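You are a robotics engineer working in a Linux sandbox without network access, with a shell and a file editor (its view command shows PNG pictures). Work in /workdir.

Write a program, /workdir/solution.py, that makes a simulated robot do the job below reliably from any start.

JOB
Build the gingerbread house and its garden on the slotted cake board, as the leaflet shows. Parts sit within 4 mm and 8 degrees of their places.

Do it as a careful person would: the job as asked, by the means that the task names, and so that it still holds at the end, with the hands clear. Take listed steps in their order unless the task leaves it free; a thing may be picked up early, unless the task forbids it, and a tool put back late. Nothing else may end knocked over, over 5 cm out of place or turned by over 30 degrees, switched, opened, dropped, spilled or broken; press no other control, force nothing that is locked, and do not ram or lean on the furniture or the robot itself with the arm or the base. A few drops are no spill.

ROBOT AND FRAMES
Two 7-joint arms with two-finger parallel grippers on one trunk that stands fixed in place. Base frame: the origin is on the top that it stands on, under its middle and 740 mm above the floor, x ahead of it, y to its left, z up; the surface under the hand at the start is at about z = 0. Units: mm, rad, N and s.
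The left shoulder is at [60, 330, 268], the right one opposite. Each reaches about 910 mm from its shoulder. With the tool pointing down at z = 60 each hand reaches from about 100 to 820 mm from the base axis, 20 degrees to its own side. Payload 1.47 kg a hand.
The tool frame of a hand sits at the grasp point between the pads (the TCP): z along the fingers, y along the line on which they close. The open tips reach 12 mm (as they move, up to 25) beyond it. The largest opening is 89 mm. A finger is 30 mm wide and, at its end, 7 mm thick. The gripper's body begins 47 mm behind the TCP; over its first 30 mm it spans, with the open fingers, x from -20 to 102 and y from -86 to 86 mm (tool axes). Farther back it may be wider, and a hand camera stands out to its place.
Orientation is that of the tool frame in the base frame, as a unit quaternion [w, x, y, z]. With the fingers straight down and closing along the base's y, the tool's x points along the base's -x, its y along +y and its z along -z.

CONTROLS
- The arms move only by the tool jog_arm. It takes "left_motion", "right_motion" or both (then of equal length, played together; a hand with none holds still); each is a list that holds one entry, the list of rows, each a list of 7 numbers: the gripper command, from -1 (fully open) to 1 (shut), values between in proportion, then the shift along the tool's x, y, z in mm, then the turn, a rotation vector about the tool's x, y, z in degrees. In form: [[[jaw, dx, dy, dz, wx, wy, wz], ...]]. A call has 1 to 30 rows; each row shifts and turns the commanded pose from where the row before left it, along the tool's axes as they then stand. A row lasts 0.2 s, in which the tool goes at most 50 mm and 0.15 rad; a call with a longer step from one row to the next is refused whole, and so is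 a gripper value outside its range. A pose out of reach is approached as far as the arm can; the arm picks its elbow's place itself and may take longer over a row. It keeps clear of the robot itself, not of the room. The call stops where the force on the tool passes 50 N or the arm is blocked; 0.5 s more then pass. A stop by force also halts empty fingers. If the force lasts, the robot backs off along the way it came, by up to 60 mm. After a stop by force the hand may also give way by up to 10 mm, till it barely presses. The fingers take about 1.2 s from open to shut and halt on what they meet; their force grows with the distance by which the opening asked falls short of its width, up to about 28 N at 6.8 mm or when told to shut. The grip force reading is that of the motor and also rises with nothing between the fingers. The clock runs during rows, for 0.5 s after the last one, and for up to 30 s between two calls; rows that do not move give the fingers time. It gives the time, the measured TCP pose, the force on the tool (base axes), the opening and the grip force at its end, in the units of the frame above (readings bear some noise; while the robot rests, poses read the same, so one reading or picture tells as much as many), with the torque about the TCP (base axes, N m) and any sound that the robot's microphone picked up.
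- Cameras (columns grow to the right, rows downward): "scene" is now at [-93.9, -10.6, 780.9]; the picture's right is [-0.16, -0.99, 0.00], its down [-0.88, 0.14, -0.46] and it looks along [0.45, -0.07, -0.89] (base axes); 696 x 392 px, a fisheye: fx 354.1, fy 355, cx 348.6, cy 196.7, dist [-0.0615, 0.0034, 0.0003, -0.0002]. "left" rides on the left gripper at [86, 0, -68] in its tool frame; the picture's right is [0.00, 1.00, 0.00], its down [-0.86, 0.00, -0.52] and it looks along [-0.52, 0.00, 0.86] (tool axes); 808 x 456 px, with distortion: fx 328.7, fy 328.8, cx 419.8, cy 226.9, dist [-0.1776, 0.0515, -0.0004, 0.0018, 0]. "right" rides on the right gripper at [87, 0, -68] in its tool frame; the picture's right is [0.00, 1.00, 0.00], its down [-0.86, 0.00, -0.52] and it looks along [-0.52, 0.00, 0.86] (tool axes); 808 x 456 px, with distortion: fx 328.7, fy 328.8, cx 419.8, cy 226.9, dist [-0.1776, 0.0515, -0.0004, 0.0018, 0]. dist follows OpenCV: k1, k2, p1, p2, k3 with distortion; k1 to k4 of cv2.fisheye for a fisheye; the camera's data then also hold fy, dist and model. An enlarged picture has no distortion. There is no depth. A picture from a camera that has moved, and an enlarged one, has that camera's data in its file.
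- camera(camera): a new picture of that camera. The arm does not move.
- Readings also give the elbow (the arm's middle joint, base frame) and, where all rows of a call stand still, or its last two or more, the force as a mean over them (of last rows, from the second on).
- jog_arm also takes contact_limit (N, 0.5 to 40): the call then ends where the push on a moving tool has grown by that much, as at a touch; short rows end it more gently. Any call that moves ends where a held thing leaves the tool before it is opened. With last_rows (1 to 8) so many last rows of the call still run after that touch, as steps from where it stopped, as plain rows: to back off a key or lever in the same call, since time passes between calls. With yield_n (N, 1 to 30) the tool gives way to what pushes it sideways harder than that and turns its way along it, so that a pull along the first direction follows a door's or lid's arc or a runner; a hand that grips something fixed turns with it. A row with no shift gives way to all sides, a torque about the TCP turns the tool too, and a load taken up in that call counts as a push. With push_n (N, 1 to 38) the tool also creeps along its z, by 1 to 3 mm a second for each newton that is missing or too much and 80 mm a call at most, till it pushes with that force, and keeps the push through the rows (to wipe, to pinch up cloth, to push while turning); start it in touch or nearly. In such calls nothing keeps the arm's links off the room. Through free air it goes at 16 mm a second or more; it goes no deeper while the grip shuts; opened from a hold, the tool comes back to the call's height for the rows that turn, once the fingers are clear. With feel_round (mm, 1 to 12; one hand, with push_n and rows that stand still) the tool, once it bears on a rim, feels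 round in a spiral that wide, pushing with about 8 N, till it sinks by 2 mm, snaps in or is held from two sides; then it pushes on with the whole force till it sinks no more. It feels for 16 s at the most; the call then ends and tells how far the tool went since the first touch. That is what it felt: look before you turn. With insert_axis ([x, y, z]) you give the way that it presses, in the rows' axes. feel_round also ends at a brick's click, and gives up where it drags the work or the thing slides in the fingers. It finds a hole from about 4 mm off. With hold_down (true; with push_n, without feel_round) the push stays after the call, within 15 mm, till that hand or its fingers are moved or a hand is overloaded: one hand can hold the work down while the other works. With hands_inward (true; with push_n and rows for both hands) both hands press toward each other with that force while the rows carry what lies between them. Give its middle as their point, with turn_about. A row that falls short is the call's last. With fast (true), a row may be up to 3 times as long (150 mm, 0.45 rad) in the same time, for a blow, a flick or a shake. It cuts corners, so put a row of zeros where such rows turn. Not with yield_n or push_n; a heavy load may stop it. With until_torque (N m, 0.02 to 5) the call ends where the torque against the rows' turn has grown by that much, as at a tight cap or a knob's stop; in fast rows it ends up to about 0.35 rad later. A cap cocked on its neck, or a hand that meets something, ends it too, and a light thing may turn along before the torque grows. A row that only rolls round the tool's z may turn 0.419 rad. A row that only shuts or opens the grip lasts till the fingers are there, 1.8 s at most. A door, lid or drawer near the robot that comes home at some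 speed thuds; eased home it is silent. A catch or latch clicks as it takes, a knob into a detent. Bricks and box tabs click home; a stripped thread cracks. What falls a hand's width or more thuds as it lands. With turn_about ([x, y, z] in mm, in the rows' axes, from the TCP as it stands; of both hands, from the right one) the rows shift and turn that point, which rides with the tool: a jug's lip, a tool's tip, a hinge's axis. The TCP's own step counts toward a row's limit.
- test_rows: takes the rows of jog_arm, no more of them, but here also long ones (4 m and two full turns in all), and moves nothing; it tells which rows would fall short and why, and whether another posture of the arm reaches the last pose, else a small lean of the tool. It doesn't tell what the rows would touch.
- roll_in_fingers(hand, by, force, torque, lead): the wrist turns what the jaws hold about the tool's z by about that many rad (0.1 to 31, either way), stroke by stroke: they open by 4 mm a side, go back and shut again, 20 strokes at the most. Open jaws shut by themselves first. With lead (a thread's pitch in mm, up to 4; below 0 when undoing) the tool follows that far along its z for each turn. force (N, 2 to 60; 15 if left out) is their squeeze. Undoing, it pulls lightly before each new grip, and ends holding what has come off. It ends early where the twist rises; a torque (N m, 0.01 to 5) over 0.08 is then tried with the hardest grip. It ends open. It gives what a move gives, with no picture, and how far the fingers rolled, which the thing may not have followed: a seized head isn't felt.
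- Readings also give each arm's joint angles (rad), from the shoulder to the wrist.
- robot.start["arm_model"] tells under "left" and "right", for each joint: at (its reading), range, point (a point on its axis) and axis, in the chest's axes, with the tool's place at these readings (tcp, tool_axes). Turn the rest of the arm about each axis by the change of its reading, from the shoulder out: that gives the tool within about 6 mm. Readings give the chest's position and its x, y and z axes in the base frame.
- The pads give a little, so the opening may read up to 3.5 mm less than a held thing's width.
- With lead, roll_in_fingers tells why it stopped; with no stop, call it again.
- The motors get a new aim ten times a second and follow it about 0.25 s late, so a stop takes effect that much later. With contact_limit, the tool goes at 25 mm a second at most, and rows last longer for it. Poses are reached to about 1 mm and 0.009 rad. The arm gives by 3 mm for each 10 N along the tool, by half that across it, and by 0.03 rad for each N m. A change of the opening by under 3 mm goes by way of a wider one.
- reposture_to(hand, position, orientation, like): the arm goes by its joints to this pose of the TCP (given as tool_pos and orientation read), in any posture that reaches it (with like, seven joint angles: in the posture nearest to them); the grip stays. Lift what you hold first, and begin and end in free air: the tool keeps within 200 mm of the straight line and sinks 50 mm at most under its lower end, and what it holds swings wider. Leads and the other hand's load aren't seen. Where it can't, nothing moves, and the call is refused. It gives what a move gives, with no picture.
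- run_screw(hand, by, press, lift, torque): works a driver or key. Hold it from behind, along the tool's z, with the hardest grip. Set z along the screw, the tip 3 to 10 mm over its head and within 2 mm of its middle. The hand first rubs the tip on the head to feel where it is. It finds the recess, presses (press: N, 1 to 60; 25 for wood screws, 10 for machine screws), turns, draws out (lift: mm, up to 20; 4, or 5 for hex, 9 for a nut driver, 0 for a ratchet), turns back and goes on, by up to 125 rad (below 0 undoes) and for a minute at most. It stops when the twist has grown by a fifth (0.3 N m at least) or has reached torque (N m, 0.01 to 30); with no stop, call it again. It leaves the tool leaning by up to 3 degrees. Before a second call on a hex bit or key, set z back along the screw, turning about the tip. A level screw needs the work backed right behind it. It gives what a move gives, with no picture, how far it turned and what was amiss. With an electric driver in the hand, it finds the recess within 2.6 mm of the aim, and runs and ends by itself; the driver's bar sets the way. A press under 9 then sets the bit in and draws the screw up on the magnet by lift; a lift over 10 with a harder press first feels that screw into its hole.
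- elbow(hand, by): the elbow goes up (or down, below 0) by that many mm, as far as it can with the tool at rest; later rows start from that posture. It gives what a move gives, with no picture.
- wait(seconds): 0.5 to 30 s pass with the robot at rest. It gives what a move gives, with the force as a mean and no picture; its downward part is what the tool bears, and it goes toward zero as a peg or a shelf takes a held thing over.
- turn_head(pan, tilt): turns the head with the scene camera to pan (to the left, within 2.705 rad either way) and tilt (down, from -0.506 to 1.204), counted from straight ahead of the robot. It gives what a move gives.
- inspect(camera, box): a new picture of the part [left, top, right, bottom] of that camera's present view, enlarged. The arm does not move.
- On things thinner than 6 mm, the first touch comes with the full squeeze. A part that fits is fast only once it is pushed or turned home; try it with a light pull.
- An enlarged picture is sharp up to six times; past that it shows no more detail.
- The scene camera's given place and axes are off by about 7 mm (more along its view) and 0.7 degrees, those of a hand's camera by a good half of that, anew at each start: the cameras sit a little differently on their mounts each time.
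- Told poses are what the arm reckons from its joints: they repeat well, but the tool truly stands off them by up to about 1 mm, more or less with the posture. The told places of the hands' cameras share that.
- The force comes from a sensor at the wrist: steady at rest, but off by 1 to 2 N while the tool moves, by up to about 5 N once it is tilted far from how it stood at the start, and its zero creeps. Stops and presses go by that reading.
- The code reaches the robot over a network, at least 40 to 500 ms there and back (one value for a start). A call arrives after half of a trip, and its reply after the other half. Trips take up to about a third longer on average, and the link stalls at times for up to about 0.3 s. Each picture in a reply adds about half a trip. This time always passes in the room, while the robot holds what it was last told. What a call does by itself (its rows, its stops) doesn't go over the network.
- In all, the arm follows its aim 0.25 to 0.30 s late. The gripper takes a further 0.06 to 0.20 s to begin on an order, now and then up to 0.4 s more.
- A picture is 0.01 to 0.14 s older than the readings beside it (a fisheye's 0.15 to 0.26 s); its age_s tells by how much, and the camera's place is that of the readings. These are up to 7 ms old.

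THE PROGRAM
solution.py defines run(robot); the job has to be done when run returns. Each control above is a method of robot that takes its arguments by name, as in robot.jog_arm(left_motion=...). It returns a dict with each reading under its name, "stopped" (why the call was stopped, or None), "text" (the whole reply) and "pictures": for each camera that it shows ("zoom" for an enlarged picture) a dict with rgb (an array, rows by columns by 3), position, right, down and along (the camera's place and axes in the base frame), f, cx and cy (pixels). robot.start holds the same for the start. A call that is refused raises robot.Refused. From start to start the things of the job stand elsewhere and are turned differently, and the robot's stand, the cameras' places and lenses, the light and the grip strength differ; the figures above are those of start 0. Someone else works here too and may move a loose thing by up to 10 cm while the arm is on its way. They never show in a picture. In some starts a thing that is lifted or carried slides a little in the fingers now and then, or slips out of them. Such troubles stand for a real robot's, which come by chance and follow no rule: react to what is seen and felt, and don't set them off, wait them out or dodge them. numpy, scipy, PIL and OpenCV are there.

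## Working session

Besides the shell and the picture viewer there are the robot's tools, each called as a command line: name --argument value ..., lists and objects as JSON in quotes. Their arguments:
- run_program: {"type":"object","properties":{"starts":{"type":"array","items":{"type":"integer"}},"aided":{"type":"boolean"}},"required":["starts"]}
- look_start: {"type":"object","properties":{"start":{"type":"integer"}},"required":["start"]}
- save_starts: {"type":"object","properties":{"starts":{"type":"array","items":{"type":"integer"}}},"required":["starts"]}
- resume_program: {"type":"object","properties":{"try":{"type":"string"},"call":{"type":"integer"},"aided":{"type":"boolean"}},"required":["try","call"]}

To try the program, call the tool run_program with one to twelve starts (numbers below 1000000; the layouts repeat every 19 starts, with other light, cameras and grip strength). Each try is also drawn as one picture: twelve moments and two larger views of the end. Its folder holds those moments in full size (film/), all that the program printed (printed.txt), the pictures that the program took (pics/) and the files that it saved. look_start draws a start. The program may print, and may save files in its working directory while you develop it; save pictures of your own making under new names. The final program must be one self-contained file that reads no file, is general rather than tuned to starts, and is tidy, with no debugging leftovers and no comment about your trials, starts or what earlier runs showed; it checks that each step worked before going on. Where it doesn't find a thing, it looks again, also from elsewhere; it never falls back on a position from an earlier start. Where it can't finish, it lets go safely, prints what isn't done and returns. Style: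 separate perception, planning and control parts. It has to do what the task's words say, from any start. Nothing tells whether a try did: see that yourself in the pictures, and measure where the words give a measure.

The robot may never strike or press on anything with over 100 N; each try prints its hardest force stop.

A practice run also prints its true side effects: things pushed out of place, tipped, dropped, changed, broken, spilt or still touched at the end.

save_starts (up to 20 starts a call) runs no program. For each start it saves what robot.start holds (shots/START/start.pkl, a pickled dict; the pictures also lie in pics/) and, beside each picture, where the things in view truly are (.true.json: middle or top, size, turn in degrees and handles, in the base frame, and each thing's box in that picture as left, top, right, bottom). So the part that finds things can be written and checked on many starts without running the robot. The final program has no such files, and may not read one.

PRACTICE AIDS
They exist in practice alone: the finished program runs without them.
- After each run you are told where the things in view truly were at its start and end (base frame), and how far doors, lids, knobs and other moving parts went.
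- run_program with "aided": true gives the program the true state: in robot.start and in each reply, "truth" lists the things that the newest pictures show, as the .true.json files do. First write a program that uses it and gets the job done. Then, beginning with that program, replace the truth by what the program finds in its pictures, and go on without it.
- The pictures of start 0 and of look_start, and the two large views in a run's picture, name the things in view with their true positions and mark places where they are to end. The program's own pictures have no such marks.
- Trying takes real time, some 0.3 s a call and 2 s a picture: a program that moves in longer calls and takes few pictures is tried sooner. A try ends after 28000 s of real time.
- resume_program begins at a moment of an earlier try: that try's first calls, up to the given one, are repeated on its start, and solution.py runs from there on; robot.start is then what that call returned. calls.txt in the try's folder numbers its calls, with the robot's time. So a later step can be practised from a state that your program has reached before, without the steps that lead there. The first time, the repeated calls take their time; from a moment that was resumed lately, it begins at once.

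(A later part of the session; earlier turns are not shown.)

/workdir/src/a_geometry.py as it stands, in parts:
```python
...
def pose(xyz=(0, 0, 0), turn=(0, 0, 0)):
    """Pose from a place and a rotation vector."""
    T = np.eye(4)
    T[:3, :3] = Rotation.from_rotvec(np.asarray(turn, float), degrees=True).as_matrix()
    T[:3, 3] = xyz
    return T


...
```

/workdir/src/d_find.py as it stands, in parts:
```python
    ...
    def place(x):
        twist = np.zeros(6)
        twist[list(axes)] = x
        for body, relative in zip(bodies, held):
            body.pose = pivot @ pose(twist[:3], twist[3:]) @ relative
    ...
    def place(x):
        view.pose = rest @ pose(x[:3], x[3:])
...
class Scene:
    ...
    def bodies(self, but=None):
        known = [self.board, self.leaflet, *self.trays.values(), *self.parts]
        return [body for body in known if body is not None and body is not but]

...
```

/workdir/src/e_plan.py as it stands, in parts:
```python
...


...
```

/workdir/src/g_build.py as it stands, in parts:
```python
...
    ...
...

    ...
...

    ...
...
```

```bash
             [round(agreement([e for e in edges if e.body is b]), 2) for b in group])  # DEV
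        if agreement(edges) < 0.3:
            return False
        self.trays[side] = tray
        self.parts += group[1:]
        return True

    def add_gumdrop(self, kind, views):
        self.parts = [part for part in self.parts if part.name != kind]
        xy = find_gumdrop(kind, views, self.bodies())
        if xy is not None:
            self.parts.append(Part(kind, flat(*xy, self.ground(xy))))
            self.refit(self.parts[-1], views, (5, 5, 0.1, 0.1, 0.1, 0.1), (5, 2.5))
        return xy is not None

    def refit(self, part, views, spread, reaches=(4, 2, 1.2), pivot=None):
        """Fits a part's pose, from where it is thought to be. Gives how well it fits."""
        place = shift_bodies([part], part.pose if pivot is None else pivot)
        edges = fit(place, spread, views, [part], self.bodies(), reaches)
        self.last = edges  # DEV
        return agreement(edges)


class Eyes:
    """The three cameras, with what has been learnt of their mounts and colours."""

    def __init__(self, robot, arms):
        self.robot, self.arms = robot, arms
        self.lenses = dict(robot.start["pictures"])
        self.riding = {side: inverse(arm.tool) @ camera_pose(self.lenses[side]) for side, arm in arms.items()}
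        self.mounts = {camera: np.eye(4) for camera in self.lenses}
        self.casts = {camera: np.ones(3) for camera in self.lenses}

    def view(self, picture, camera):
        view = View(picture, camera)
        view.pose = view.told @ self.mounts[camera]
        view.balance(self.casts[camera])
        view.hands = [Body(gripper_shape(round(arm.opening)), inverse(view.pose) @ arm.tool)
                      for arm in self.arms.values()]
        view.number = self.robot.shots  # DEV
        return view

    def look(self, camera):
        self.lenses[camera] = self.robot.camera(camera=camera)["pictures"][camera]
        return self.view(self.lenses[camera], camera)

    def zoom(self, camera, centre, width):
        """An enlarged view that spans width mm around a place."""
        lens = self.lenses[camera]
        told = self.arms[camera].tool @ self.riding[camera] if camera in self.arms else camera_pose(lens)
        local = apply(inverse(told @ self.mounts[camera]), centre)
        model = cv2.fisheye if lens.get("model") == "fisheye" else cv2
        matrix = np.array([[lens["f"], 0, lens["cx"]], [0, lens["f"], lens["cy"]], [0, 0, 1]], float)
        middle = model.projectPoints(local.reshape(1, 1, 3), np.zeros(3), np.zeros(3), matrix,
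                                     np.array(lens["dist"], float))[0].ravel()
        size = np.array(lens["rgb"].shape[1::-1]) - 1.0
        half = size / 2 * min(lens["f"] * width / np.linalg.norm(local) / size[0], 1)
        middle = np.clip(middle, half, size - half)
        box = [int(round(n)) for n in (*(middle - half), *(middle + half))]
        return self.view(self.robot.inspect(camera=camera, box=box)["pictures"]["zoom"], camera)

    def face(self, point):
        """Turns the head to a place."""
        way = np.asarray(point) - self.lenses["scene"]["position"]
        tilt = np.arctan2(-way[2], np.hypot(*way[:2]))
        self.robot.turn_head(pan=float(np.arctan2(way[1], way[0])), tilt=float(min(tilt, 1.2)))

    def calibrate(self, views, scene):
        """Finds the board's pose and the cameras' mounts together. Gives whether every camera saw the board."""
        matches = [edges[0] for edges in map(scene.register_afresh, views) if edges]
        usable, cameras, rough = [edges.view for edges in matches], list(self.mounts), scene.board.pose
        if any(sum(view.camera == camera for view in usable) < (2 if camera in self.arms else 1) for camera in cameras):
            return False
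        for camera in cameras:
            self.casts[camera] = np.median([self.casts[camera] * 0 + colour_cast(view, scene.board)
                                            for view in usable if view.camera == camera], 0)

        def place(x):
            scene.board.pose = rough @ flat(x[0], x[1], 0, x[2])
            twists = [pose(*twist) for twist in x[3:].reshape(-1, 2, 3)]
            self.mounts.update(zip(cameras, twists))
            for view, slack in zip(usable, twists[len(cameras):]):
                view.pose = view.told @ self.mounts[view.camera] @ slack

        spread = np.concatenate([(30, 30, 6)] + [spreads(4, 0.5) if c in self.arms else spreads(8, 0.8) for c in cameras]
                                + [spreads(0.5, 0.08)] * len(usable))
        x = adjust(place, spread, matches, np.zeros(len(spread)), 100)
        for view in views:
            view.pose = view.told @ self.mounts[view.camera]
            view.balance(self.casts[view.camera])
        edges = fit(place, spread, usable, [scene.board], [], (1.5, 1.2), x)
        note("board", scene.board.pose[:2, 3], yaw_of(scene.board.pose), [round(agreement([e]), 2) for e in edges])  # DEV
        note("mounts", *[twist_of(m) for m in self.mounts.values()], *self.casts.values())  # DEV
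        return agreement(edges) > 0.4
E
sed -i 's/self.casts\[camera\] \* 0 + //' src/d_find.py
python3 - <<'E'
def sub(f,a,b):
    s=open(f).read();assert a in s,(f,a);open(f,'w').write(s.replace(a,b))
sub('/workdir/src/c_edges.py','''    def mask(self, body=None''','''    def painted(self):
        return self.paints[self.index]

    def mask(self, body=None''')
sub('/workdir/src/b_kit.py','THICKNESS = 7.0\n','SIGNS = {"left": 1, "right": -1}\nTHICKNESS = 7.0\n')
E
rm src/e_control.py
cat > src/e_plan.py <<'E'


# ============================================================================
# Planning: the order of work, grips and routes
# ============================================================================

POINTING_DOWN = pose(turn=(0, 180, 0))
HAND_CAMERA, HAND_SIGHT = np.array([86.5, 0, -68]), np.array([-0.5165, 0, 0.8563])
SHOULDER = np.array([60.0, 330.0, 268.0])
FULL_STRETCH = 649.0

# A step: the kind of part, its seat on the board, the heights over the seat at which it
# starts to meet something, and the hand that is meant to do it.
Step = namedtuple("Step", "kind seat entry side")
# How a kind is held: the height of the fingertips on it, its width there, by how much less the fingers are set.
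Hold = namedtuple("Hold", "height width squeeze")
# A way to do a step: grip is the tool's pose on the part, which is turned by pick_turn where it waits.
Plan = namedtuple("Plan", "side grip opening pick_turn seat cost")


def roof_seat(sign):
    slope = np.radians(PITCH)
    return HOUSE @ pose((0, sign * (NOTCH[0] - 41 * np.cos(slope)), NOTCH[1] + 41 * np.sin(slope)), (-sign * PITCH, 0, 0))


TREES = [SLOTS["right tree"][0], SLOTS["left tree"][0]]
STEPS = [Step("window gable", HOUSE @ flat(-46.5, 0, 0, 90), 10.3, "right"),
         Step("door gable", HOUSE @ flat(46.5, 0, 0, 90), 10.3, "right"),
         *[Step("side wall", HOUSE @ flat(0, y), 10.3, "right") for y in (-51.5, 51.5)],
         *[Step(kind, SLOTS[kind][0], 8.6, "left") for kind in ("heart", "door")],
         *[Step("roof panel", roof_seat(sign), 4, "right") for sign in (1, -1)],
         Step("peppermint stick", HOUSE @ flat(0, 0, 114.5), 3, "left"),
         *[Step("tree foot", seat, 8.6, "left") for seat in TREES],
         *[Step("tree top", seat @ flat(0, 0, 12, 90), 50, "left") for seat in TREES],
         *[Step("fence", SLOTS[name][0], 8.6, "left") for name in ("right fence", "left fence")],
         *[Step(kind, RINGS[paint], 4.9, "left") for kind, paint in GUMDROPS.items()]]

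HOLDS = {"window gable": Hold(68, 7, 2.4), "door gable": Hold(68, 7, 2.4), "side wall": Hold(32, 7, 2.3),
         "heart": Hold(23, 7, 2.1), "door": Hold(28, 7, 1.8), "tree foot": Hold(34, 7, 2.2),
         "tree top": Hold(44, 7, 2.2), "fence": Hold(17, 7, 2.2), "roof panel": Hold(9.5, 20, 2.4),
         "peppermint stick": Hold(-3, 12, 2.0), **{kind: Hold(7, 18, 1.2) for kind in GUMDROPS}}
RELEASE_GAP = 9.0


def tool_pose(xyz, yaw, pitch=0.0):
    """Tool pose with the fingers down; at yaw 180 the hand's camera is on the side away from the robot."""
    return flat(*xyz, yaw) @ POINTING_DOWN @ pose(turn=(0, pitch, 0))


def viewpoint(target, distance, yaw, elevation):
    """Tool pose whose camera looks down at a target."""
    T = tool_pose((0, 0, 0), yaw, elevation - 58.9)
    return moved(T, np.asarray(target) - apply(T, HAND_CAMERA + distance * HAND_SIGHT))


def lean_and_yaw(T, side):
    """A tool pose's lean (rotation vector) and its yaw within the wrist's range."""
    axis = np.cross([0, 0, -1], T[:3, 2])
    lean = unit(axis) * np.degrees(np.arctan2(np.linalg.norm(axis), -T[2, 2]))
    middle = 155 * SIGNS[side]
    return lean, middle + wrap(yaw_of(pose(turn=-lean) @ T @ POINTING_DOWN) - middle)


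def tool_path(start, goal, side, step=45.0, swing=8.0):
    """Poses along a straight line, in steps of at most so many mm and degrees."""
    a, b = (np.hstack([T[:3, 3], *lean_and_yaw(T, side)]) for T in (start, goal))
    count = int(np.ceil(max(np.linalg.norm((b - a)[:3]) / step, np.linalg.norm((b - a)[3:]) / swing, 1)))
    return [pose(at[:3], at[3:6]) @ flat(yaw=at[6]) @ POINTING_DOWN for at in np.linspace(a, b, count + 1)[1:]]


def stretch(T, side):
    """The distance from shoulder to wrist for a tool pose."""
    way = apply(T, (0, 0, -247)) - SHOULDER * (1, SIGNS[side], 1)
    along = way @ T[:3, 2]
    return np.hypot(along, np.linalg.norm(way - along * T[:3, 2]) - 76)


def hand_boxes(opening):
    """The hand's half on the side of the tool's +y, as the low and high corners of boxes."""
    tip, pad = fingertip_reach(opening), opening / 2
    return np.array([[(-14, pad, -47), (14, pad + 7, tip)], [(-15, pad, -47), (15, pad + 12, tip - 13)],
                     [(-15, 0, -47), (15, pad + 22, -22)], [(-15, 0, -47), (15, pad + 34, -32)],
                     [(-22, 0, -77), (30, max(pad + 42, 58), -42)], [(-35, 0, -200), (45, 58, -70)],
                     [(0, 0, -115), (110, 26, -45)]])


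def clearance(T, opening, obstacles):
    """The least distance from the hand to some points."""
    local = apply(inverse(T), obstacles)
    local[:, 1] = np.abs(local[:, 1])
    low, high = hand_boxes(opening).transpose(1, 0, 2)[:, :, None]
    return np.sqrt((np.maximum(np.maximum(low - local, local - high), 0) ** 2).sum(2).min(initial=1e4))


def obstacles_near(scene, place, radius, but):
    points = np.vstack([body.points() for body in scene.bodies(but)])
    points = points[np.linalg.norm(points[:, :2] - place[:2], axis=1) < radius]
    # Low things matter near the fingers only.
    return points[np.linalg.norm(points[:, :2] - place[:2], axis=1) < 50 + 2 * np.maximum(points[:, 2] - place[2], 0)]


def turns_of(kind):
    """The turns about its own z that leave a part the same."""
    return [flat(yaw=yaw) for yaw in range(0, 360, 15 if kind in GUMDROPS else 180)]


def grips_of(kind):
    """Tool poses on a part, each with a cost."""
    hold = HOLDS[kind]
    leans, shifts, spins, rise = range(-30, 31, 5), (0, -4, 4), (0,), 0
    if kind in GUMDROPS:
        leans, shifts, rise = range(-20, 21, 5), (0, -3, 3), 9
    elif kind == "roof panel":
        leans, shifts, spins, rise = range(-20, 21, 5), (0,), (0, 45, -45), 13
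    elif kind == "peppermint stick":
        leans, shifts = (0,), (0, -12, 12, -24, 24)
    for lean, shift, spin in itertools.product(leans, shifts, spins):
        tips = tool_pose((shift, 0, hold.height + rise * abs(np.sin(np.radians(lean)))), spin, lean)
        yield tips @ flat(z=-fingertip_reach(hold.width)), abs(lean) / 5 + abs(shift) / 2 + abs(spin) / 45


def posture_cost(T, side):
    """How awkward a tool pose is for an arm; infinite where it is out of range."""
    reach, yaw = stretch(T, side), SIGNS[side] * lean_and_yaw(T, side)[1]
    if reach > FULL_STRETCH - 10 or not 40 < yaw < 282:
        return np.inf
    return max(reach - 595, 0) ** 2 / 150 + max(180 - reach, 0) / 10 + abs(yaw - 170) / 100


def best_turn(at, kind, grip, side, opening, obstacles, limit):
    """The best of a part's turns for a hand that comes straight down on it, with its cost."""
    best = np.inf, None
    options = [(max(posture_cost(raised(at @ turn @ grip, z), side) for z in (0, 50)), turn) for turn in turns_of(kind)]
    for cost, turn in sorted(options, key=lambda option: option[0]):
        if cost >= min(best[0], limit):
            break
        room = min(clearance(raised(at @ turn @ grip, z), opening, obstacles) for z in (0, 12, 30))
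        best = min(best, (cost + 8 / (room + 0.1) + max(6 - room, 0), turn), key=lambda option: option[0])
    return best


def plan_step(scene, part, step, seat):
    """The cheapest way to take a part to its seat, or None."""
    kind, width = step.kind, HOLDS[step.kind].width
    at_pick, at_seat = (obstacles_near(scene, T[:3, 3], 200, part) for T in (part.pose, seat))
    options = [(cost + extra + 6 * (side != step.side), side, grip, width + gap) for grip, cost in grips_of(kind)
               for side in SIGNS for gap, extra in ((18, 0), (10, 2))]
    best = Plan(None, None, None, None, None, np.inf)
    for cost, side, grip, opening in sorted(options, key=lambda option: option[0]):
        seat_cost, seat_turn = best_turn(seat, kind, grip, side, width + RELEASE_GAP, at_seat, best.cost - cost)
        if cost + seat_cost < best.cost:
            pick_cost, turn = best_turn(part.pose, kind, grip, side, opening, at_pick, best.cost - cost - seat_cost)
            if cost + seat_cost + pick_cost < best.cost:
                best = Plan(side, grip, opening, turn, seat @ seat_turn, cost + seat_cost + pick_cost)
    return best if best.side else None


def route(scene, start, goal, side, opening, load=None):
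    """Waypoints up, over and down that keep the hand and its load clear of the things below."""
    corners = np.array([corner for box in hand_boxes(opening)
                        for corner in itertools.product(*np.linspace(*box, 3).T[:2], box[1:, 2])])
    outline = np.vstack([corners, corners * (1, -1, 1)])
    if load is not None:
        outline = np.vstack([outline, apply(inverse(start), load.points()[::5])])
    level = max(start[2, 3], goal[2, 3])
    ends = [raised(T, level - T[2, 3]) for T in (start, goal)]
    swept = np.vstack([apply(T, outline) for T in ends[:1] + tool_path(*ends, side, 20, 10)])
    things = np.vstack([body.points()[::3] for body in scene.bodies(load)])
    pairs = cKDTree(swept[:, :2]).sparse_distance_matrix(cKDTree(things[:, :2]), 22, output_type="ndarray")
    lift = max((things[pairs["j"], 2] - swept[pairs["i"], 2]).max(initial=-np.inf), -swept[:, 2].min()) + 20
    return [raised(T, max(lift, 0)) for T in ends] + [goal]
E
cat > src/f_control.py <<'E'


# ============================================================================
# Control: the two arms
# ============================================================================

FULL_OPENING = 88.9


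class Arm:
    """One arm. It keeps the pose that it was last told (aim) and the newest readings."""

    def __init__(self, robot, side, readings):
        self.robot, self.side, self.readings = robot, side, readings
        self.aim, self.asked = self.tool, FULL_OPENING

    @property
    def tool(self):
        w, x, y, z = self.readings[self.side + "_orientation"]
        return pose(self.readings[self.side + "_tool_pos"], Rotation.from_quat([x, y, z, w]).as_rotvec(degrees=True))

    @property
    def opening(self):
        return self.readings[self.side + "_width"]

    @property
    def force(self):
        return np.array(self.readings[self.side + "_contact_force"], float)

    @property
    def holds(self):
        """Whether something keeps the fingers from closing as asked."""
        return self.opening > self.asked + 0.4

    def path(self, goals, step=45.0, swing=8.0):
        return [T for start, goal in zip([self.aim] + goals, goals) if max(apart(start, goal)) > 0.01
                for T in tool_path(start, goal, self.side, step, swing)]

    def follow(self, path, **options):
        """Goes through the poses, one a row. Gives the reason if it was stopped."""
        jaw = float(np.clip(1 - 2 * self.asked / FULL_OPENING, -1, 1))
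        rows = [[jaw] + twist_of(inverse(a) @ b).tolist() for a, b in zip([self.aim] + path, path)]
        for first in range(0, len(rows), 30):
            self.readings.update(self.robot.jog_arm(**{self.side + "_motion": [rows[first:first + 30]]}, **options))
            if self.readings["stopped"]:
                self.aim = self.tool
                return self.readings["stopped"]
            self.aim = path[:first + 30][-1]
        return None

    def move(self, *goals, step=45.0, swing=8.0, **options):
        return self.follow(self.path(list(goals), step, swing), **options)

    def open_to(self, width):
        self.asked = width
        return self.follow([self.aim])
E
cat > src/g_build.py <<'E'


# ============================================================================
# Control: the work, step by step
# ============================================================================

HOVER = 18.0
TOUCH = 3.0


class Trouble(Exception):
    """A step went wrong."""


class Builder:
    def __init__(self, robot):
        readings = dict(robot.start)
        self.robot = robot
        self.arms = {side: Arm(robot, side, readings) for side in SIGNS}
        self.eyes = Eyes(robot, self.arms)
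        self.scene = Scene()

    def other(self, arm):
        return self.arms["left" if arm.side == "right" else "right"]

    def travel(self, arm, goal, load=None):
        stopped = arm.move(*route(self.scene, arm.aim, goal, arm.side, max(arm.asked, 20), load))
        note("travel", arm.side, goal[:3, 3], lean_and_yaw(goal, arm.side)[1], "miss", *apart(arm.tool, goal),  # DEV
             "stretch", stretch(goal, arm.side), "elbow", arm.readings[arm.side + "_elbow"], stopped)  # DEV
        if stopped or apart(arm.tool, goal)[0] > 6:
            raise Trouble(f"the {arm.side} arm did not get through: {stopped}")

    def watch(self, arm, target, distance=420):
        """Brings an idle arm to its side of the board, with its camera on a target."""
        goal = viewpoint(target, distance, 270 * SIGNS[arm.side], 45)
        arm.asked = FULL_OPENING
        if apart(arm.aim, goal)[0] > 40:
            self.travel(arm, goal)

    def survey(self):
        """Finds the board, the leaflet, the trays and the gumdrops, and calibrates the cameras."""
        scene, eyes = self.scene, self.eyes
        eyes.face((420, 40, 0))
        head = eyes.look("scene")
        scene.board.pose = find_board(head)
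        centre = scene.board.pose[:3, 3]
        scene.leaflet = Body(leaflet_shape(), find_leaflet(head, centre - (270, 0, 0)))
        views, overviews = [], {}
        for side, arm in self.arms.items():
            self.travel(arm, viewpoint(centre + (20, 220 * SIGNS[side], 0), 430, 180 * SIGNS[side], 78))
            overviews[side] = eyes.look(side)
            views += [overviews[side], eyes.zoom(side, centre, 420)]
        views += [eyes.zoom("scene", centre, 480)]
        wide = eyes.zoom("scene", centre + (-60, 250, 0), 1000)
        for side, arm in self.arms.items():
            self.watch(self.other(arm), centre)
            self.travel(arm, viewpoint(centre + (10, 0, 0), 260, 95 * SIGNS[side], 62))
            views += [eyes.look(side), eyes.zoom(self.other(arm).side, centre, 420)]
        if not eyes.calibrate(views, scene):
            raise Trouble("the board was not found")
        for view in (head, wide):
            view.pose = view.told @ eyes.mounts["scene"]
            view.balance(eyes.casts["scene"])
        scene.leaflet.pose = find_leaflet(head, centre - (270, 0, 0))
        note("leaflet", scene.leaflet.pose[:2, 3], yaw_of(scene.leaflet.pose))  # DEV
        for side in SIGNS:
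            if not scene.add_tray(side, [overviews[side], wide]):
                raise Trouble(f"the {side} tray was not found")
        for kind in GUMDROPS:
            scene.add_gumdrop(kind, [*overviews.values(), wide])
        checkpoint(self, "survey", [*overviews.values(), wide, head] + views)  # DEV

    def seat_of(self, step):
        seat = self.scene.board.pose @ step.seat
        if step.kind == "tree top":
            foot = min((part for part in self.scene.parts if part.name == "tree foot"),
                       key=lambda part: apart(part.pose, seat)[0])
            seat = foot.pose @ flat(0, 0, 12, 90)
        return seat

    def approach(self, part, step):
        """Brings a hand over the part and looks at it from there."""
        seat = self.seat_of(step)
        plan = plan_step(self.scene, part, step, seat)
        if plan is None:
            raise Trouble("out of reach")
        note("plan", plan.side, "grip", twist_of(plan.grip @ POINTING_DOWN), "open", plan.opening, "cost", plan.cost)  # DEV
        arm = self.arms[plan.side]
        part.pose = part.pose @ plan.pick_turn
        self.watch(self.other(arm), seat[:3, 3] + (0, 0, 40), 600 if step.kind == "roof panel" else 420)
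        arm.asked = plan.opening
        self.travel(arm, raised(part.pose @ plan.grip, part.high[2] - HOLDS[step.kind].height + 35))
        spread = (3, 3, 0.3, 0.1, 0.1, 0.1) if step.kind in GUMDROPS else (2, 2, 0.3, 1, 0.3, 2)
        before, views = part.pose, [self.eyes.look(arm.side)]  # DEV
        quality = self.scene.refit(part, views, spread)
        report(self, "pre", part, before, views)  # DEV
        if quality < 0.3:
            raise Trouble("it is not where it was")
        return plan

    def pick(self, arm, part, plan):
        hold = HOLDS[part.name]
        goal = part.pose @ plan.grip
        arm.move(raised(goal, part.high[2] - hold.height + 8))
        stopped = arm.move(goal, step=5, contact_limit=TOUCH)
        note("down", stopped, arm.tool[:3, 3] - goal[:3, 3], arm.force)  # DEV
        if stopped and apart(arm.tool, goal)[0] > 3:
            raise Trouble("the fingers met something")
        arm.open_to(hold.width - hold.squeeze)
        note("grip", arm.opening, arm.readings[arm.side + "_grip_force"], arm.force)  # DEV
        if not arm.holds:
            raise Trouble("the fingers closed on nothing")
        in_hand = inverse(arm.tool) @ part.pose
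        in_hand = inverse(plan.grip) @ flat(x=(plan.grip @ in_hand)[0, 3], z=(plan.grip @ in_hand)[2, 3])
        stopped = arm.move(raised(arm.aim, 12), step=4)
        part.pose = arm.aim @ in_hand
        if stopped or not arm.holds:
            raise Trouble("it did not come along")
        return in_hand

    def measure(self, arm, part, in_hand):
        """Finds a held part against the board. Gives its pose on the tool as the arm tells that."""
        eyes, scene = self.eyes, self.scene
        part.pose = arm.tool @ in_hand
        views = [eyes.look(arm.side), eyes.zoom("scene", part.middle, 340),
                 eyes.zoom(self.other(arm).side, part.middle, 340)]
        told = views[0].pose
        fits = [scene.register(view) for view in views]
        tool = views[0].pose @ inverse(told) @ arm.tool
        part.pose = tool @ in_hand
        before = part.pose  # DEV
        spread = (3, 0.8, 3, 0.6, 5, 5 if part.name == "roof panel" else 0.6)
        quality = scene.refit(part, views, spread, (6, 3, 1.5, 1.2), tool @ flat(z=12))
        note("board fits", np.array(fits), "drift", twist_of(inverse(arm.tool) @ tool), "w", arm.opening)  # DEV
        report(self, "held", part, before, views)  # DEV
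        if quality < 0.3:
            raise Trouble("it was not seen in the hand")
        return inverse(arm.tool) @ part.pose

    def lower(self, arm, goal, entries):
        """Goes straight down to a goal, slowly where the part meets its seat. Gives the height that was left."""
        path, z = tool_path(arm.aim, raised(goal, arm.aim[2, 3] - goal[2, 3]), arm.side, 3, 3), arm.aim[2, 3] - goal[2, 3]
        while z > 0:
            z = max(z - np.clip(min(abs(z - entry) for entry in entries) / 2 - 0.5, 1, 5), 0)
            path.append(raised(goal, z))
        stopped = arm.follow(path, contact_limit=TOUCH)
        note("lower", stopped, arm.tool[:3, 3] - goal[:3, 3], arm.force, "w", arm.opening)  # DEV
        return arm.tool[2, 3] - goal[2, 3]

    def seat(self, arm, part, step, plan, in_hand):
        seat = plan.seat
        if step.kind == "side wall":
            askew = seat @ flat(yaw=22)
            self.travel(arm, raised(askew, 68 + HOVER) @ inverse(in_hand), part)
            in_hand = self.measure(arm, part, in_hand)
            arm.move(raised(askew, 68 + HOVER) @ inverse(in_hand))
            arm.move(raised(askew, step.entry + 8) @ inverse(in_hand), step=5, contact_limit=TOUCH)
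            arm.move(raised(seat, step.entry + 8) @ inverse(in_hand), swing=3)
        else:
            self.travel(arm, raised(seat, step.entry + HOVER) @ inverse(in_hand), part)
        for _ in range(3):
            in_hand = self.measure(arm, part, in_hand)
            goal = raised(seat, 0.6) @ inverse(in_hand)
            left = self.lower(arm, goal, (step.entry, 25) if step.kind == "tree top" else (step.entry,))
            if left < 2:
                return
            arm.move(raised(arm.aim, 10), step=4)
        raise Trouble("it does not go into its seat")

    def release(self, arm, part, seat):
        hold = HOLDS[part.name]
        arm.open_to(hold.width + RELEASE_GAP)
        part.pose = seat
        away = arm.aim[:3, 2] * -12
        clear = raised(moved(arm.aim, away * (part.name == "roof panel")), part.high[2] - hold.height + 5)
        arm.follow(arm.path([moved(arm.aim, away * (part.name == "roof panel")), clear], 10) + [raised(clear, 30)])

    def check(self, arm, part, step):
        """Whether a part is seen at its seat."""
        views = [self.eyes.look(arm.side), self.eyes.zoom("scene", part.middle, 340),
                 self.eyes.zoom(self.other(arm).side, part.middle, 340)]
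        for view in views:
            self.scene.register(view)
        seat = part.pose
        spread = (2, 2, 2, 3, 3, 0.1) if step.kind in GUMDROPS else (2, 2, 2, 3, 3, 3)
        quality = self.scene.refit(part, views, spread)
        report(self, "placed", part, seat, views)  # DEV
        return quality > 0.3 and np.linalg.norm(part.middle - part.at(seat).middle) < 3.5 and apart(part.pose, seat)[1] < 6

    def build(self, step):
        waiting = [part for part in self.scene.parts if part.name == step.kind and part.step is None]
        if not waiting:
            raise Trouble("not found")
        part = min(waiting, key=lambda part: apart(part.pose, self.seat_of(step))[0])
        plan = self.approach(part, step)
        arm = self.arms[plan.side]
        in_hand = self.pick(arm, part, plan)
        self.seat(arm, part, step, plan, in_hand)
        self.release(arm, part, plan.seat)
        if not self.check(arm, part, step):
            note("NOT IN PLACE")  # DEV
        part.step = step


def run(robot):
    builder = Builder(robot)
    builder.survey()
    for step in STEPS:
        note("=====", step.kind, builder.arms["left"].readings["time"])  # DEV
        try:
            builder.build(step)
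        except Trouble as trouble:
            note("TROUBLE", step.kind, trouble, loud=True)  # DEV
            checkpoint(builder, "trouble%d" % STEPS_DONE(builder), [builder.eyes.look(c) for c in ("left", "right", "scene")])  # DEV
            for arm in builder.arms.values():
                if arm.holds:
                    return
                arm.move(raised(arm.aim, 60))
    for arm in builder.arms.values():
        builder.watch(arm, builder.scene.board.middle, 480)
E
cat > src/z_dev.py <<'E'


# ---- development only ----
import pickle, time as _time, traceback, os, glob, json
np.set_printoptions(precision=2, suppress=True, linewidth=250)
LOG = []
TAPE = None
REPLAY = None


def note(*a, loud=False):
    s = " ".join(f"{x:.2f}" if isinstance(x, (float, np.floating)) else str(x) for x in a)
    LOG.append(s)
    if loud or REPLAY is True: print(s)


def STEPS_DONE(b): return sum(p.step is not None for p in b.scene.parts)


def slim(v):
    return dict(number=v.number, camera=v.camera, pose=v.pose.copy(), hands=[(len(h.solids), h.pose, [k for k in range(95) if gripper_shape.__wrapped__ and False]) for h in v.hands] and
                [(round(2 * h.solids[1].vertices[0, 1]), h.pose) for h in v.hands])


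SNAPS = []


def checkpoint(b, tag, views):
    sc = b.scene
    SNAPS.append(dict(tag=tag, line=len(LOG), calls=len(TAPE.tape), board=sc.board.pose.copy(), leaflet=sc.leaflet.pose.copy(), trays={k: t.pose.copy() for k, t in sc.trays.items()},
                      parts=[(p.name, p.pose.copy()) for p in sc.parts], views=[slim(v) for v in views], casts=dict(b.eyes.casts)))


def report(b, tag, part, before, views):
    t = ""
    same = [x for x in TAPE.truth.values() for x in x if x["name"].endswith(part.name)]
    if same:
        x = min(same, key=lambda x: np.linalg.norm(np.array(x["centre"]) - part.middle))
        t = f"truth-est {np.round(np.array(x['centre']) - part.middle, 1)} yaw {wrap(x['yaw'] - yaw_of(part.pose), 90):.1f} tilt {x['tilt']}"
    note(f"{tag}#{len(SNAPS)}", twist_of(inverse(before) @ part.pose), "agree", [(round(float(agreement([e])), 2), e.expected) for e in b.scene.last], t)
    checkpoint(b, tag + " " + part.name, views)


class Tape:
    def __init__(s, robot, old=None, upto=0):
        s.robot, s.tape, s.shots, s.truth, s.old, s.upto = robot, [], 0, {}, old, upto
        if old:
            s.oldtape = pickle.load(open(old + "/tape.pkl", "rb"))["tape"]
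            s.files = [f for f in sorted(glob.glob(old + "/pics/*.png"), key=lambda f: int(os.path.basename(f).split("_")[0])) if "/000_" not in f]
            s.start = s.load(s.oldtape[0][2], lambda c: old + f"/pics/000_{c}.png")
            s.Refused = getattr(robot, "Refused", ValueError)
        else:
            s.start, s.Refused = robot.start, robot.Refused
        s.keep("start", {}, s.start)

    def load(s, r, file):
        return dict(r, pictures={c: dict(p, rgb=cv2.imread(file(c))[:, :, ::-1].copy()) for c, p in r.get("pictures", {}).items()})

    def keep(s, name, kw, r):
        s.tape.append((name, kw, dict({k: v for k, v in r.items() if k != "pictures"}, pictures={c: {k: v for k, v in p.items() if k != "rgb"} for c, p in r.get("pictures", {}).items()})))
        if r.get("pictures") and r.get("truth") is not None:
            s.truth = {k: v for k, v in s.truth.items() if k > len(s.tape) - 3}
            s.truth[len(s.tape)] = r["truth"]
        for l in r.get("text", "").split("\n"):
            if "heard" in l: note("HEARD", l, "call", len(s.tape) - 1)

    def __getattr__(s, name):
        def call(**kw):
            if s.old and len(s.tape) <= s.upto:
                if len(s.tape) >= len(s.oldtape): raise SystemExit("tape ended")
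                n, _, r = s.oldtape[len(s.tape)]
                if n != name: raise SystemExit(f"tape differs at {len(s.tape)}: {n} vs {name}")
                r = s.load(r, lambda c: s.files[s.shots])
            else:
                r = getattr(s.robot, name)(**kw)
            s.shots += len(r.get("pictures", {}))
            s.keep(name, kw, r)
            return r
        return call


_run = run


def run(robot, old=None, upto=0):
    global TAPE
    TAPE = Tape(robot, old or RESUME[0], upto or RESUME[1])
    t = _time.process_time()
    try:
        _run(TAPE)
    except Exception:
        note(traceback.format_exc()[-900:], loud=True)
    finally:
        note("cpu", _time.process_time() - t, "calls", len(TAPE.tape), "shots", TAPE.shots)
        if robot is not None:
            open("log.txt", "w").write("\n".join(LOG) + "\n")
            pickle.dump(dict(tape=TAPE.tape, snaps=SNAPS), open("tape.pkl", "wb"))


RESUME = (None, 0)
E
python3 - <<'E'
s=open('/workdir/src/z_dev.py').read()
a=s.index('    return dict(number=v.number');b=s.index('SNAPS = []')
s=s[:a]+'    return dict(number=v.number, camera=v.camera, pose=v.pose.copy(), hands=[(round(2 * h.solids[1].vertices[0, 1]), h.pose) for h in v.hands])\n\n\n'+s[b:]
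open('/workdir/src/z_dev.py','w').write(s)
E
cat > build.py <<'E'
import glob,sys
final='final' in sys.argv
out=''
for f in sorted(glob.glob('/workdir/src/*.py')):
    if final and 'z_dev' in f: continue
    out+=''.join(l for l in open(f) if not(final and l.rstrip().endswith('# DEV')))
for a in sys.argv[1:]:
    if '=' in a: out+=a+'\n'
open('/workdir/solution.py','w').write(out)
compile(out,'solution','exec')
E
cat > t2.py <<'E'
from dev import *
import time
for s in range(19):
    d=pickle.load(open(f'shots/{s}/start.pkl','rb'))
    T={t['name']:t for c in ['scene','left','right'] for t in json.load(open(f'shots/{s}/pics/000_{c}.true.json'))['things']}
    sc=Scene();b=T['slotted cake board'];sc.board.pose=flat(*b['centre'][:2],0,b['yaw']-90)
    v=View(d['pictures']['scene'],'scene');L=find_leaflet(v,sc.board.pose[:3,3]-(270,0,0))
    if L is not None: sc.leaflet=Body(leaflet_shape(),L)
    for side,n,(x,y) in(('left','door',(15,-50)),('right','door gable',(-75,0))):
        t=T['gingerbread '+n];P=flat(*t['centre'][:2],0,wrap(t['yaw']-90,180))@flat(-x,-y);sc.trays[side]=Body(tray_shape(side),P)
        sc.parts+=[Part(k,P@place_on_tray(k,x,y)) for k,x,y,_ in TRAY_CONTENTS[side]]
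    for k in GUMDROPS: sc.add_gumdrop(k,[v])
    o=f'{s} L {None if L is None else (L[:2,3].round(),round(yaw_of(L)))} ';t0=time.time()
    for st in STEPS:
        seat=sc.board.pose@st.seat;w=[p for p in sc.parts if p.name==st.kind and p.step is None]
        if not w: o+=' -';continue
        p=min(w,key=lambda p:apart(p.pose,seat)[0]);pl=plan_step(sc,p,st,seat)
        if pl is None: o+=f' {st.kind}:NONE';continue
        tw=twist_of(pl.grip@POINTING_DOWN);y0=lean_and_yaw(p.pose@pl.pick_turn@pl.grip,pl.side)[1];y1=lean_and_yaw(pl.seat@pl.grip,pl.side)[1]
        lean=np.degrees(np.arccos(-pl.grip[2,2].round(6)))
        if s in(0,8) or pl.cost>14 or pl.side!=st.side: o+=f' |{st.kind[:9]} {pl.side[0]} l{lean:.0f} y{y0:.0f}>{y1:.0f} c{pl.cost:.0f} r{stretch(pl.seat@pl.grip,pl.side):.0f}'
        p.pose=pl.seat;p.step=st
    print(o,f'{time.time()-t0:.0f}s')
E
python3 t2.py
```

```text
0 L (array([214., 111.]), -2)  |window ga r l0 y-90>-87 c2 r436 |door gabl r l0 y-90>-87 c2 r505 |side wall r l0 y-90>-177 c2 r433 |side wall r l0 y-90>-177 c2 r500 |heart l l0 y90>93 c3 r521 |door l l5 y90>208 c5 r466 |roof pane r l15 y-180>-172 c4 r590 |roof pane r l0 y-180>-177 c1 r356 |peppermin l l0 y90>183 c5 r423 |tree foot l l0 y90>93 c3 r505 |tree foot l l0 y90>273 c3 r409 |tree top l l0 y90>183 c87 r508 |tree top l l0 y90>183 c87 r413 |fence l l0 y90>93 c3 r577 |fence l l0 y90>93 c3 r483 |red gumdr l l5 y165>153 c7 r534 |green gum l l5 y90>183 c8 r462 |yellow gu l l5 y90>168 c9 r517 |purple gu l l5 y180>168 c7 r537 16s
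1 L (array([241.,   5.]), -7)  |tree top l l0 y93>180 c87 r592 |tree top l l0 y93>180 c87 r489 |fence r l10 y-87>-90 c12 r515 - - |purple gu r l5 y-165>-165 c13 r556 8s
2 L None  |tree top l l0 y90>176 c87 r545 |tree top l l0 y90>176 c87 r465 - 10s
3 L (array([231.,  47.]), -2)  |tree top l l0 y90>181 c87 r580 |tree top l l0 y90>181 c87 r486 12s
4 L (array([217.,  62.]), 0)  |tree top l l0 y93>179 c87 r536 |tree top l l0 y93>179 c87 r438 - 10s
5 L (array([275., -10.]), -2)  |tree top l l5 y90>179 c88 r583 |tree top l l0 y90>179 c87 r499 |fence r l10 y-90>-91 c13 r514 - 8s
6 L None  |tree top l l0 y90>176 c87 r524 |tree top l l0 y90>176 c87 r442 15s
7 L (array([254., -12.]), 0)  |tree top l l5 y88>176 c88 r582 |tree top l l0 y88>176 c87 r517 |fence r l10 y-92>-94 c13 r529 - - 7s
8 L (array([253., -66.]), 2)  |window ga r l0 y-92>-90 c2 r381 |door gabl r l0 y-92>-90 c2 r461 |side wall r l0 y-92>-180 c2 r392 |side wall r l0 y-92>-180 c2 r442 |heart l l10 y90>90 c8 r607 |door l l5 y90>205 c5 r575 |roof pane r l0 y-182>-180 c1 r559 |roof pane r l0 y-182>-180 c1 r352 |peppermin l l0 y90>180 c4 r537 |tree foot l l10 y90>90 c5 r591 |tree foot l l0 y90>270 c3 r511 |tree top l l10 y90>180 c90 r598 |tree top l l0 y90>180 c87 r514 |fence r l0 y-90>-90 c10 r514 |fence l l0 y90>90 c3 r582 |red gumdr l l5 y255>150 c10 r600 |green gum l l5 y135>180 c9 r572 |yellow gu l l15 y135>165 c8 r588 |purple gu l l5 y165>165 c7 r598 10s
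9 L (array([203.,  17.]), 2)  |tree top l l0 y90>176 c87 r556 |tree top l l0 y90>176 c87 r461 14s
10 L (array([247., -31.]), 0)  |tree top l l5 y90>181 c89 r597 |tree top l l0 y90>181 c87 r521 |fence r l10 y-90>-89 c13 r565 10s
11 L (array([235.,  28.]), -2)  |tree top l l0 y90>179 c87 r564 |tree top l l0 y90>179 c87 r476 - 9s
12 L (array([239.,  84.]), 6)  |tree top l l0 y90>178 c87 r526 |tree top l l0 y90>178 c87 r466 13s
13 L (array([205.,  25.]), 2)  |tree top l l0 y90>177 c87 r523 |tree top l l0 y90>177 c87 r436 15s
14 L (array([244.,   8.]), 0)  |tree top l l10 y90>180 c89 r590 |tree top l l0 y90>180 c87 r524 |fence r l10 y-90>-90 c13 r544 - 7s
15 L (array([190.,  42.]), 7)  |tree top l l0 y90>176 c87 r530 |tree top l l0 y90>176 c87 r450 14s
16 L (array([199.,  50.]), -3)  |tree top l l0 y90>185 c87 r544 |tree top l l0 y90>185 c87 r437 17s
17 L (array([194., -50.]), 2)  |tree top l l0 y90>182 c87 r571 |tree top l l0 y90>182 c87 r438 14s
18 L (array([205., -23.]), -4)  |tree top l l0 y90>180 c87 r584 |tree top l l0 y90>180 c87 r483 |fence r l0 y-90>-90 c10 r529 |red gumdr r l0 y-180>-165 c13 r525 14s
```

```bash
cd /workdir && cat > ed.py <<'E'
def sub(f,a,b,n=1):
    f='/workdir/src/'+f;s=open(f).read();assert s.count(a)>=1,(f,a);assert n==0 or s.count(a)==n,(f,a,s.count(a));open(f,'w').write(s.replace(a,b))
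E
python3 - <<'E'
from ed import sub
sub('e_plan.py','"tree top": Hold(44,','"tree top": Hold(53,')
sub('e_plan.py','6 * (side != step.side)','25 * (side != step.side)')
sub('e_plan.py','''    points = np.vstack([body.points() for body in scene.bodies(but)])
    points = points[np.linalg.norm(points[:, :2] - place[:2], axis=1) < radius]
    # Low things matter near the fingers only.
    return points[np.linalg.norm(points[:, :2] - place[:2], axis=1) < 50 + 2 * np.maximum(points[:, 2] - place[2], 0)]
''','''    """Points that the hand could meet at a place. The board's low rims may come 3 mm nearer than the rest."""
    points = np.vstack([body.points() - (0, 0, 3 * (body is scene.board)) for body in scene.bodies(but)])
    reach = np.clip(50 + 2 * (points[:, 2] - place[2]), 50, 200)
    return points[np.linalg.norm(points[:, :2] - place[:2], axis=1) < reach]
''')
sub('e_plan.py','def obstacles_near(scene, place, radius, but)','def obstacles_near(scene, place, but)')
sub('e_plan.py','T[:3, 3], 200, part)','T[:3, 3], part)')
sub('g_build.py','''        self.watch(self.other(arm), seat[:3, 3] + (0, 0, 40), 600 if step.kind == "roof panel" else 420)
''','''        nearest = min(seat[1, 3], part.pose[1, 3], key=lambda y: y * SIGNS[arm.side])
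        self.watch(self.other(arm), (seat[0, 3], nearest, 50), 600 if step.kind == "roof panel" else 420)
''')
E
python3 build.py
```

```text
(no output)
```

run_program --starts '[0,8,12,16]' --aided true

```text
start 0: the program ran to its end; ended at 234 s after 163 calls; force stops 0; side effects: house door broken; house roof is still touched; picture: runs/010_start0/film.png
truly, at the start (base frame, mm): slotted cake board middle [496.0, 48.0, 12.0], turned 93.0 degrees; gingerbread door gable middle [435.0, -235.0, 56.0], turned 90.0 degrees; gingerbread window gable middle [390.0, -235.0, 56.0], turned 90.0 degrees; gingerbread side wall middle [480.0, -291.0, 34.0], turned 90.0 degrees; gingerbread roof panel middle [581.0, -291.0, 15.0], turned 90.0 degrees; gingerbread tree foot middle [435.0, 305.0, 35.0], turned 90.0 degrees; gingerbread tree top middle [390.0, 305.0, 43.0], turned 90.0 degrees; gingerbread fence middle [480.0, 301.0, 23.0], turned 90.0 degrees; gingerbread side wall middle [480.0, -179.0, 34.0], turned 90.0 degrees; gingerbread roof panel middle [581.0, -179.0, 15.0], turned 90.0 degrees; gingerbread tree foot middle [435.0, 405.0, 35.0], turned 90.0 degrees; gingerbread tree top middle [390.0, 405.0, 43.0], turned 90.0 degrees; gingerbread fence middle [480.0, 409.0, 23.0], turned 90.0 degrees; gingerbread door middle [525.0, 305.0, 28.0], turned 90.0 degrees; gingerbread heart middle [525.0, 405.0, 27.0], turned 90.0 degrees; peppermint stick middle [573.0, 355.0, 17.0], turned 0.0 degrees
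truly, at the end (base frame, mm): slotted cake board middle [496.0, 48.0, 12.0], turned 93.0 degrees; gingerbread door gable middle [493.0, 48.0, 64.0], turned 93.0 degrees; gingerbread window gable middle [400.0, 42.0, 64.0], turned 93.0 degrees; gingerbread side wall middle [444.0, 97.0, 42.0], turned 3.0 degrees; gingerbread roof panel middle [579.0, -291.0, 15.0], turned 90.0 degrees; gingerbread tree foot middle [434.0, 305.0, 35.0], turned 90.0 degrees; gingerbread tree top middle [389.0, 305.0, 43.0], turned 90.0 degrees; gingerbread fence middle [479.0, 301.0, 23.0], turned 90.0 degrees; gingerbread side wall middle [449.0, -6.0, 42.0], turned 3.0 degrees; gingerbread roof panel middle [445.0, 82.0, 114.0], turned 94.0 degrees; gingerbread tree foot middle [435.0, 405.0, 35.0], turned 90.0 degrees; gingerbread tree top middle [390.0, 405.0, 43.0], turned 90.0 degrees; gingerbread fence middle [480.0, 409.0, 23.0], turned 90.0 degrees; gingerbread door middle [9550.0, -13300.0, -60716.0], turned 90.0 degrees; gingerbread heart middle [543.0, -19.0, 35.0], turned 93.0 degrees; peppermint stick middle [572.0, 355.0, 17.0], turned 1.0 degrees
TROUBLE door the fingers closed on nothing
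TROUBLE roof panel it does not go into its seat

start 8: the program ran to its end; ended at 147 s after 108 calls; force stops 0; side effects: house wall is still touched; picture: runs/010_start8/film.png
truly, at the start (base frame, mm): slotted cake board middle [535.0, -90.0, 12.0], turned 90.0 degrees; gingerbread door gable middle [481.0, -386.0, 56.0], turned 88.0 degrees; gingerbread window gable middle [436.0, -385.0, 56.0], turned 88.0 degrees; gingerbread side wall middle [524.0, -444.0, 34.0], turned 88.0 degrees; gingerbread roof panel middle [625.0, -447.0, 15.0], turned 88.0 degrees; gingerbread tree foot middle [485.0, 155.0, 35.0], turned 90.0 degrees; gingerbread tree top middle [440.0, 155.0, 43.0], turned 90.0 degrees; gingerbread fence middle [530.0, 151.0, 23.0], turned 90.0 degrees; gingerbread side wall middle [528.0, -332.0, 34.0], turned 88.0 degrees; gingerbread roof panel middle [628.0, -335.0, 15.0], turned 88.0 degrees; gingerbread tree foot middle [485.0, 255.0, 35.0], turned 90.0 degrees; gingerbread tree top middle [440.0, 255.0, 43.0], turned 90.0 degrees; gingerbread fence middle [530.0, 259.0, 23.0], turned 90.0 degrees; gingerbread door middle [575.0, 155.0, 28.0], turned 90.0 degrees; gingerbread heart middle [575.0, 255.0, 27.0], turned 90.0 degrees; peppermint stick middle [623.0, 205.0, 17.0], turned 0.0 degrees
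truly, at the end (base frame, mm): slotted cake board middle [540.0, -90.0, 12.0], turned 89.0 degrees; gingerbread door gable middle [541.0, -91.0, 65.0], turned 89.0 degrees; gingerbread window gable middle [443.0, -89.0, 64.0], turned 89.0 degrees; gingerbread side wall middle [495.0, -39.0, 92.0], turned 1.0 degrees; gingerbread roof panel middle [625.0, -447.0, 15.0], turned 88.0 degrees; gingerbread tree foot middle [485.0, 155.0, 35.0], turned 90.0 degrees; gingerbread tree top middle [440.0, 155.0, 43.0], turned 90.0 degrees; gingerbread fence middle [530.0, 151.0, 23.0], turned 90.0 degrees; gingerbread side wall middle [489.0, -141.0, 42.0], turned -1.0 degrees; gingerbread roof panel middle [629.0, -335.0, 15.0], turned 88.0 degrees; gingerbread tree foot middle [485.0, 255.0, 35.0], turned 90.0 degrees; gingerbread tree top middle [440.0, 255.0, 43.0], turned 90.0 degrees; gingerbread fence middle [530.0, 259.0, 23.0], turned 90.0 degrees; gingerbread door middle [575.0, 155.0, 28.0], turned 90.0 degrees; gingerbread heart middle [575.0, 255.0, 27.0], turned 90.0 degrees; peppermint stick middle [623.0, 205.0, 17.0], turned 0.0 degrees
TROUBLE side wall it does not go into its seat

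start 12: the program ran to its end; ended at 8 s after 3 calls; force stops 0; side effects: house leaflet is still touched; picture: runs/010_start12/film.png
truly, at the start (base frame, mm): slotted cake board middle [551.0, 72.0, 12.0], turned 88.0 degrees; gingerbread door gable middle [487.0, -221.0, 56.0], turned 90.0 degrees; gingerbread window gable middle [442.0, -221.0, 56.0], turned 90.0 degrees; gingerbread side wall middle [532.0, -278.0, 34.0], turned 90.0 degrees; gingerbread roof panel middle [633.0, -278.0, 15.0], turned 90.0 degrees; gingerbread tree foot middle [485.0, 305.0, 35.0], turned 90.0 degrees; gingerbread tree top middle [440.0, 305.0, 43.0], turned 90.0 degrees; gingerbread fence middle [530.0, 301.0, 23.0], turned 90.0 degrees; gingerbread side wall middle [532.0, -166.0, 34.0], turned 90.0 degrees; gingerbread roof panel middle [633.0, -166.0, 15.0], turned 90.0 degrees; gingerbread tree foot middle [485.0, 405.0, 35.0], turned 90.0 degrees; gingerbread tree top middle [440.0, 405.0, 43.0], turned 90.0 degrees; gingerbread fence middle [530.0, 409.0, 23.0], turned 90.0 degrees; gingerbread door middle [575.0, 305.0, 28.0], turned 90.0 degrees; gingerbread heart middle [575.0, 405.0, 27.0], turned 90.0 degrees; peppermint stick middle [623.0, 355.0, 17.0], turned 0.0 degrees
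truly, at the end (base frame, mm): slotted cake board middle [551.0, 72.0, 12.0], turned 88.0 degrees; gingerbread door gable middle [487.0, -221.0, 56.0], turned 90.0 degrees; gingerbread window gable middle [442.0, -221.0, 56.0], turned 90.0 degrees; gingerbread side wall middle [532.0, -278.0, 34.0], turned 90.0 degrees; gingerbread roof panel middle [633.0, -278.0, 15.0], turned 90.0 degrees; gingerbread tree foot middle [485.0, 305.0, 35.0], turned 90.0 degrees; gingerbread tree top middle [440.0, 305.0, 43.0], turned 90.0 degrees; gingerbread fence middle [530.0, 301.0, 23.0], turned 90.0 degrees; gingerbread side wall middle [532.0, -166.0, 34.0], turned 90.0 degrees; gingerbread roof panel middle [633.0, -166.0, 15.0], turned 90.0 degrees; gingerbread tree foot middle [485.0, 405.0, 35.0], turned 90.0 degrees; gingerbread tree top middle [440.0, 405.0, 43.0], turned 90.0 degrees; gingerbread fence middle [530.0, 409.0, 23.0], turned 90.0 degrees; gingerbread door middle [575.0, 305.0, 28.0], turned 90.0 degrees; gingerbread heart middle [575.0, 405.0, 27.0], turned 90.0 degrees; peppermint stick middle [623.0, 355.0, 17.0], turned 0.0 degrees
Traceback (most recent call last):
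  File "solution.py", line 1344, in run
    _run(TAPE)
    ~~~~^^^^^^
  File "solution.py", line 1242, in run
    builder.survey()
    ~~~~~~~~~~~~~~^^
  File "solution.py", line 1084, in survey
    self.travel(arm, viewpoint(centre + (20, 220 * SIGNS[side], 0), 430, 180 * SIGNS[side], 78))
    ~~~~~~~~~~~^^^^^^^^^^^^^^^^^^^^^^^^^^^^^^^^^^^^^^^^^^^^^^^^^^^^^^^^^^^^^^^^^^^^^^^^^^^^^^^^^
  File "solution.py", line 1065, in travel
    raise Trouble(f"the {arm.side} arm did not get through: {stopped}")
<run_path>.Trouble: the left arm did not get through: stopped in row 13 (left hand): the arm was blocked (upper arm on something outside); the commanded pose is now the measured one

start 16: the program ran to its end; ended at 154 s after 118 calls; force stops 0; side effects: house wall is still touched; picture: runs/010_start16/film.png
truly, at the start (base frame, mm): slotted cake board middle [514.0, 17.0, 12.0], turned 95.0 degrees; gingerbread door gable middle [431.0, -273.0, 56.0], turned 91.0 degrees; gingerbread window gable middle [386.0, -274.0, 56.0], turned 91.0 degrees; gingerbread side wall middle [477.0, -328.0, 34.0], turned 91.0 degrees; gingerbread roof panel middle [578.0, -327.0, 15.0], turned 91.0 degrees; gingerbread tree foot middle [435.0, 255.0, 35.0], turned 90.0 degrees; gingerbread tree top middle [390.0, 255.0, 43.0], turned 90.0 degrees; gingerbread fence middle [480.0, 251.0, 23.0], turned 90.0 degrees; gingerbread side wall middle [475.0, -216.0, 34.0], turned 91.0 degrees; gingerbread roof panel middle [576.0, -215.0, 15.0], turned 91.0 degrees; gingerbread tree foot middle [435.0, 355.0, 35.0], turned 90.0 degrees; gingerbread tree top middle [390.0, 355.0, 43.0], turned 90.0 degrees; gingerbread fence middle [480.0, 359.0, 23.0],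 turned 90.0 degrees; gingerbread door middle [525.0, 255.0, 28.0], turned 90.0 degrees; gingerbread heart middle [525.0, 355.0, 27.0], turned 90.0 degrees; peppermint stick middle [573.0, 305.0, 17.0], turned 1.0 degrees
truly, at the end (base frame, mm): slotted cake board middle [516.0, 17.0, 12.0], turned 94.0 degrees; gingerbread door gable middle [516.0, 17.0, 65.0], turned 94.0 degrees; gingerbread window gable middle [419.0, 10.0, 64.0], turned 95.0 degrees; gingerbread side wall middle [465.0, 64.0, 76.0], turned 5.0 degrees; gingerbread roof panel middle [578.0, -327.0, 15.0], turned 91.0 degrees; gingerbread tree foot middle [435.0, 255.0, 35.0], turned 90.0 degrees; gingerbread tree top middle [390.0, 255.0, 43.0], turned 90.0 degrees; gingerbread fence middle [480.0, 251.0, 23.0], turned 90.0 degrees; gingerbread side wall middle [470.0, -38.0, 42.0], turned 4.0 degrees; gingerbread roof panel middle [576.0, -215.0, 15.0], turned 91.0 degrees; gingerbread tree foot middle [435.0, 355.0, 35.0], turned 90.0 degrees; gingerbread tree top middle [390.0, 355.0, 43.0], turned 90.0 degrees; gingerbread fence middle [480.0, 359.0, 23.0], turned 90.0 degrees; gingerbread door middle [525.0, 255.0, 28.0], turned 90.0 degrees; gingerbread heart middle [525.0, 355.0, 27.0], turned 90.0 degrees; peppermint stick middle [573.0, 305.0, 17.0], turned 1.0 degrees
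TROUBLE side wall it does not go into its seat
```

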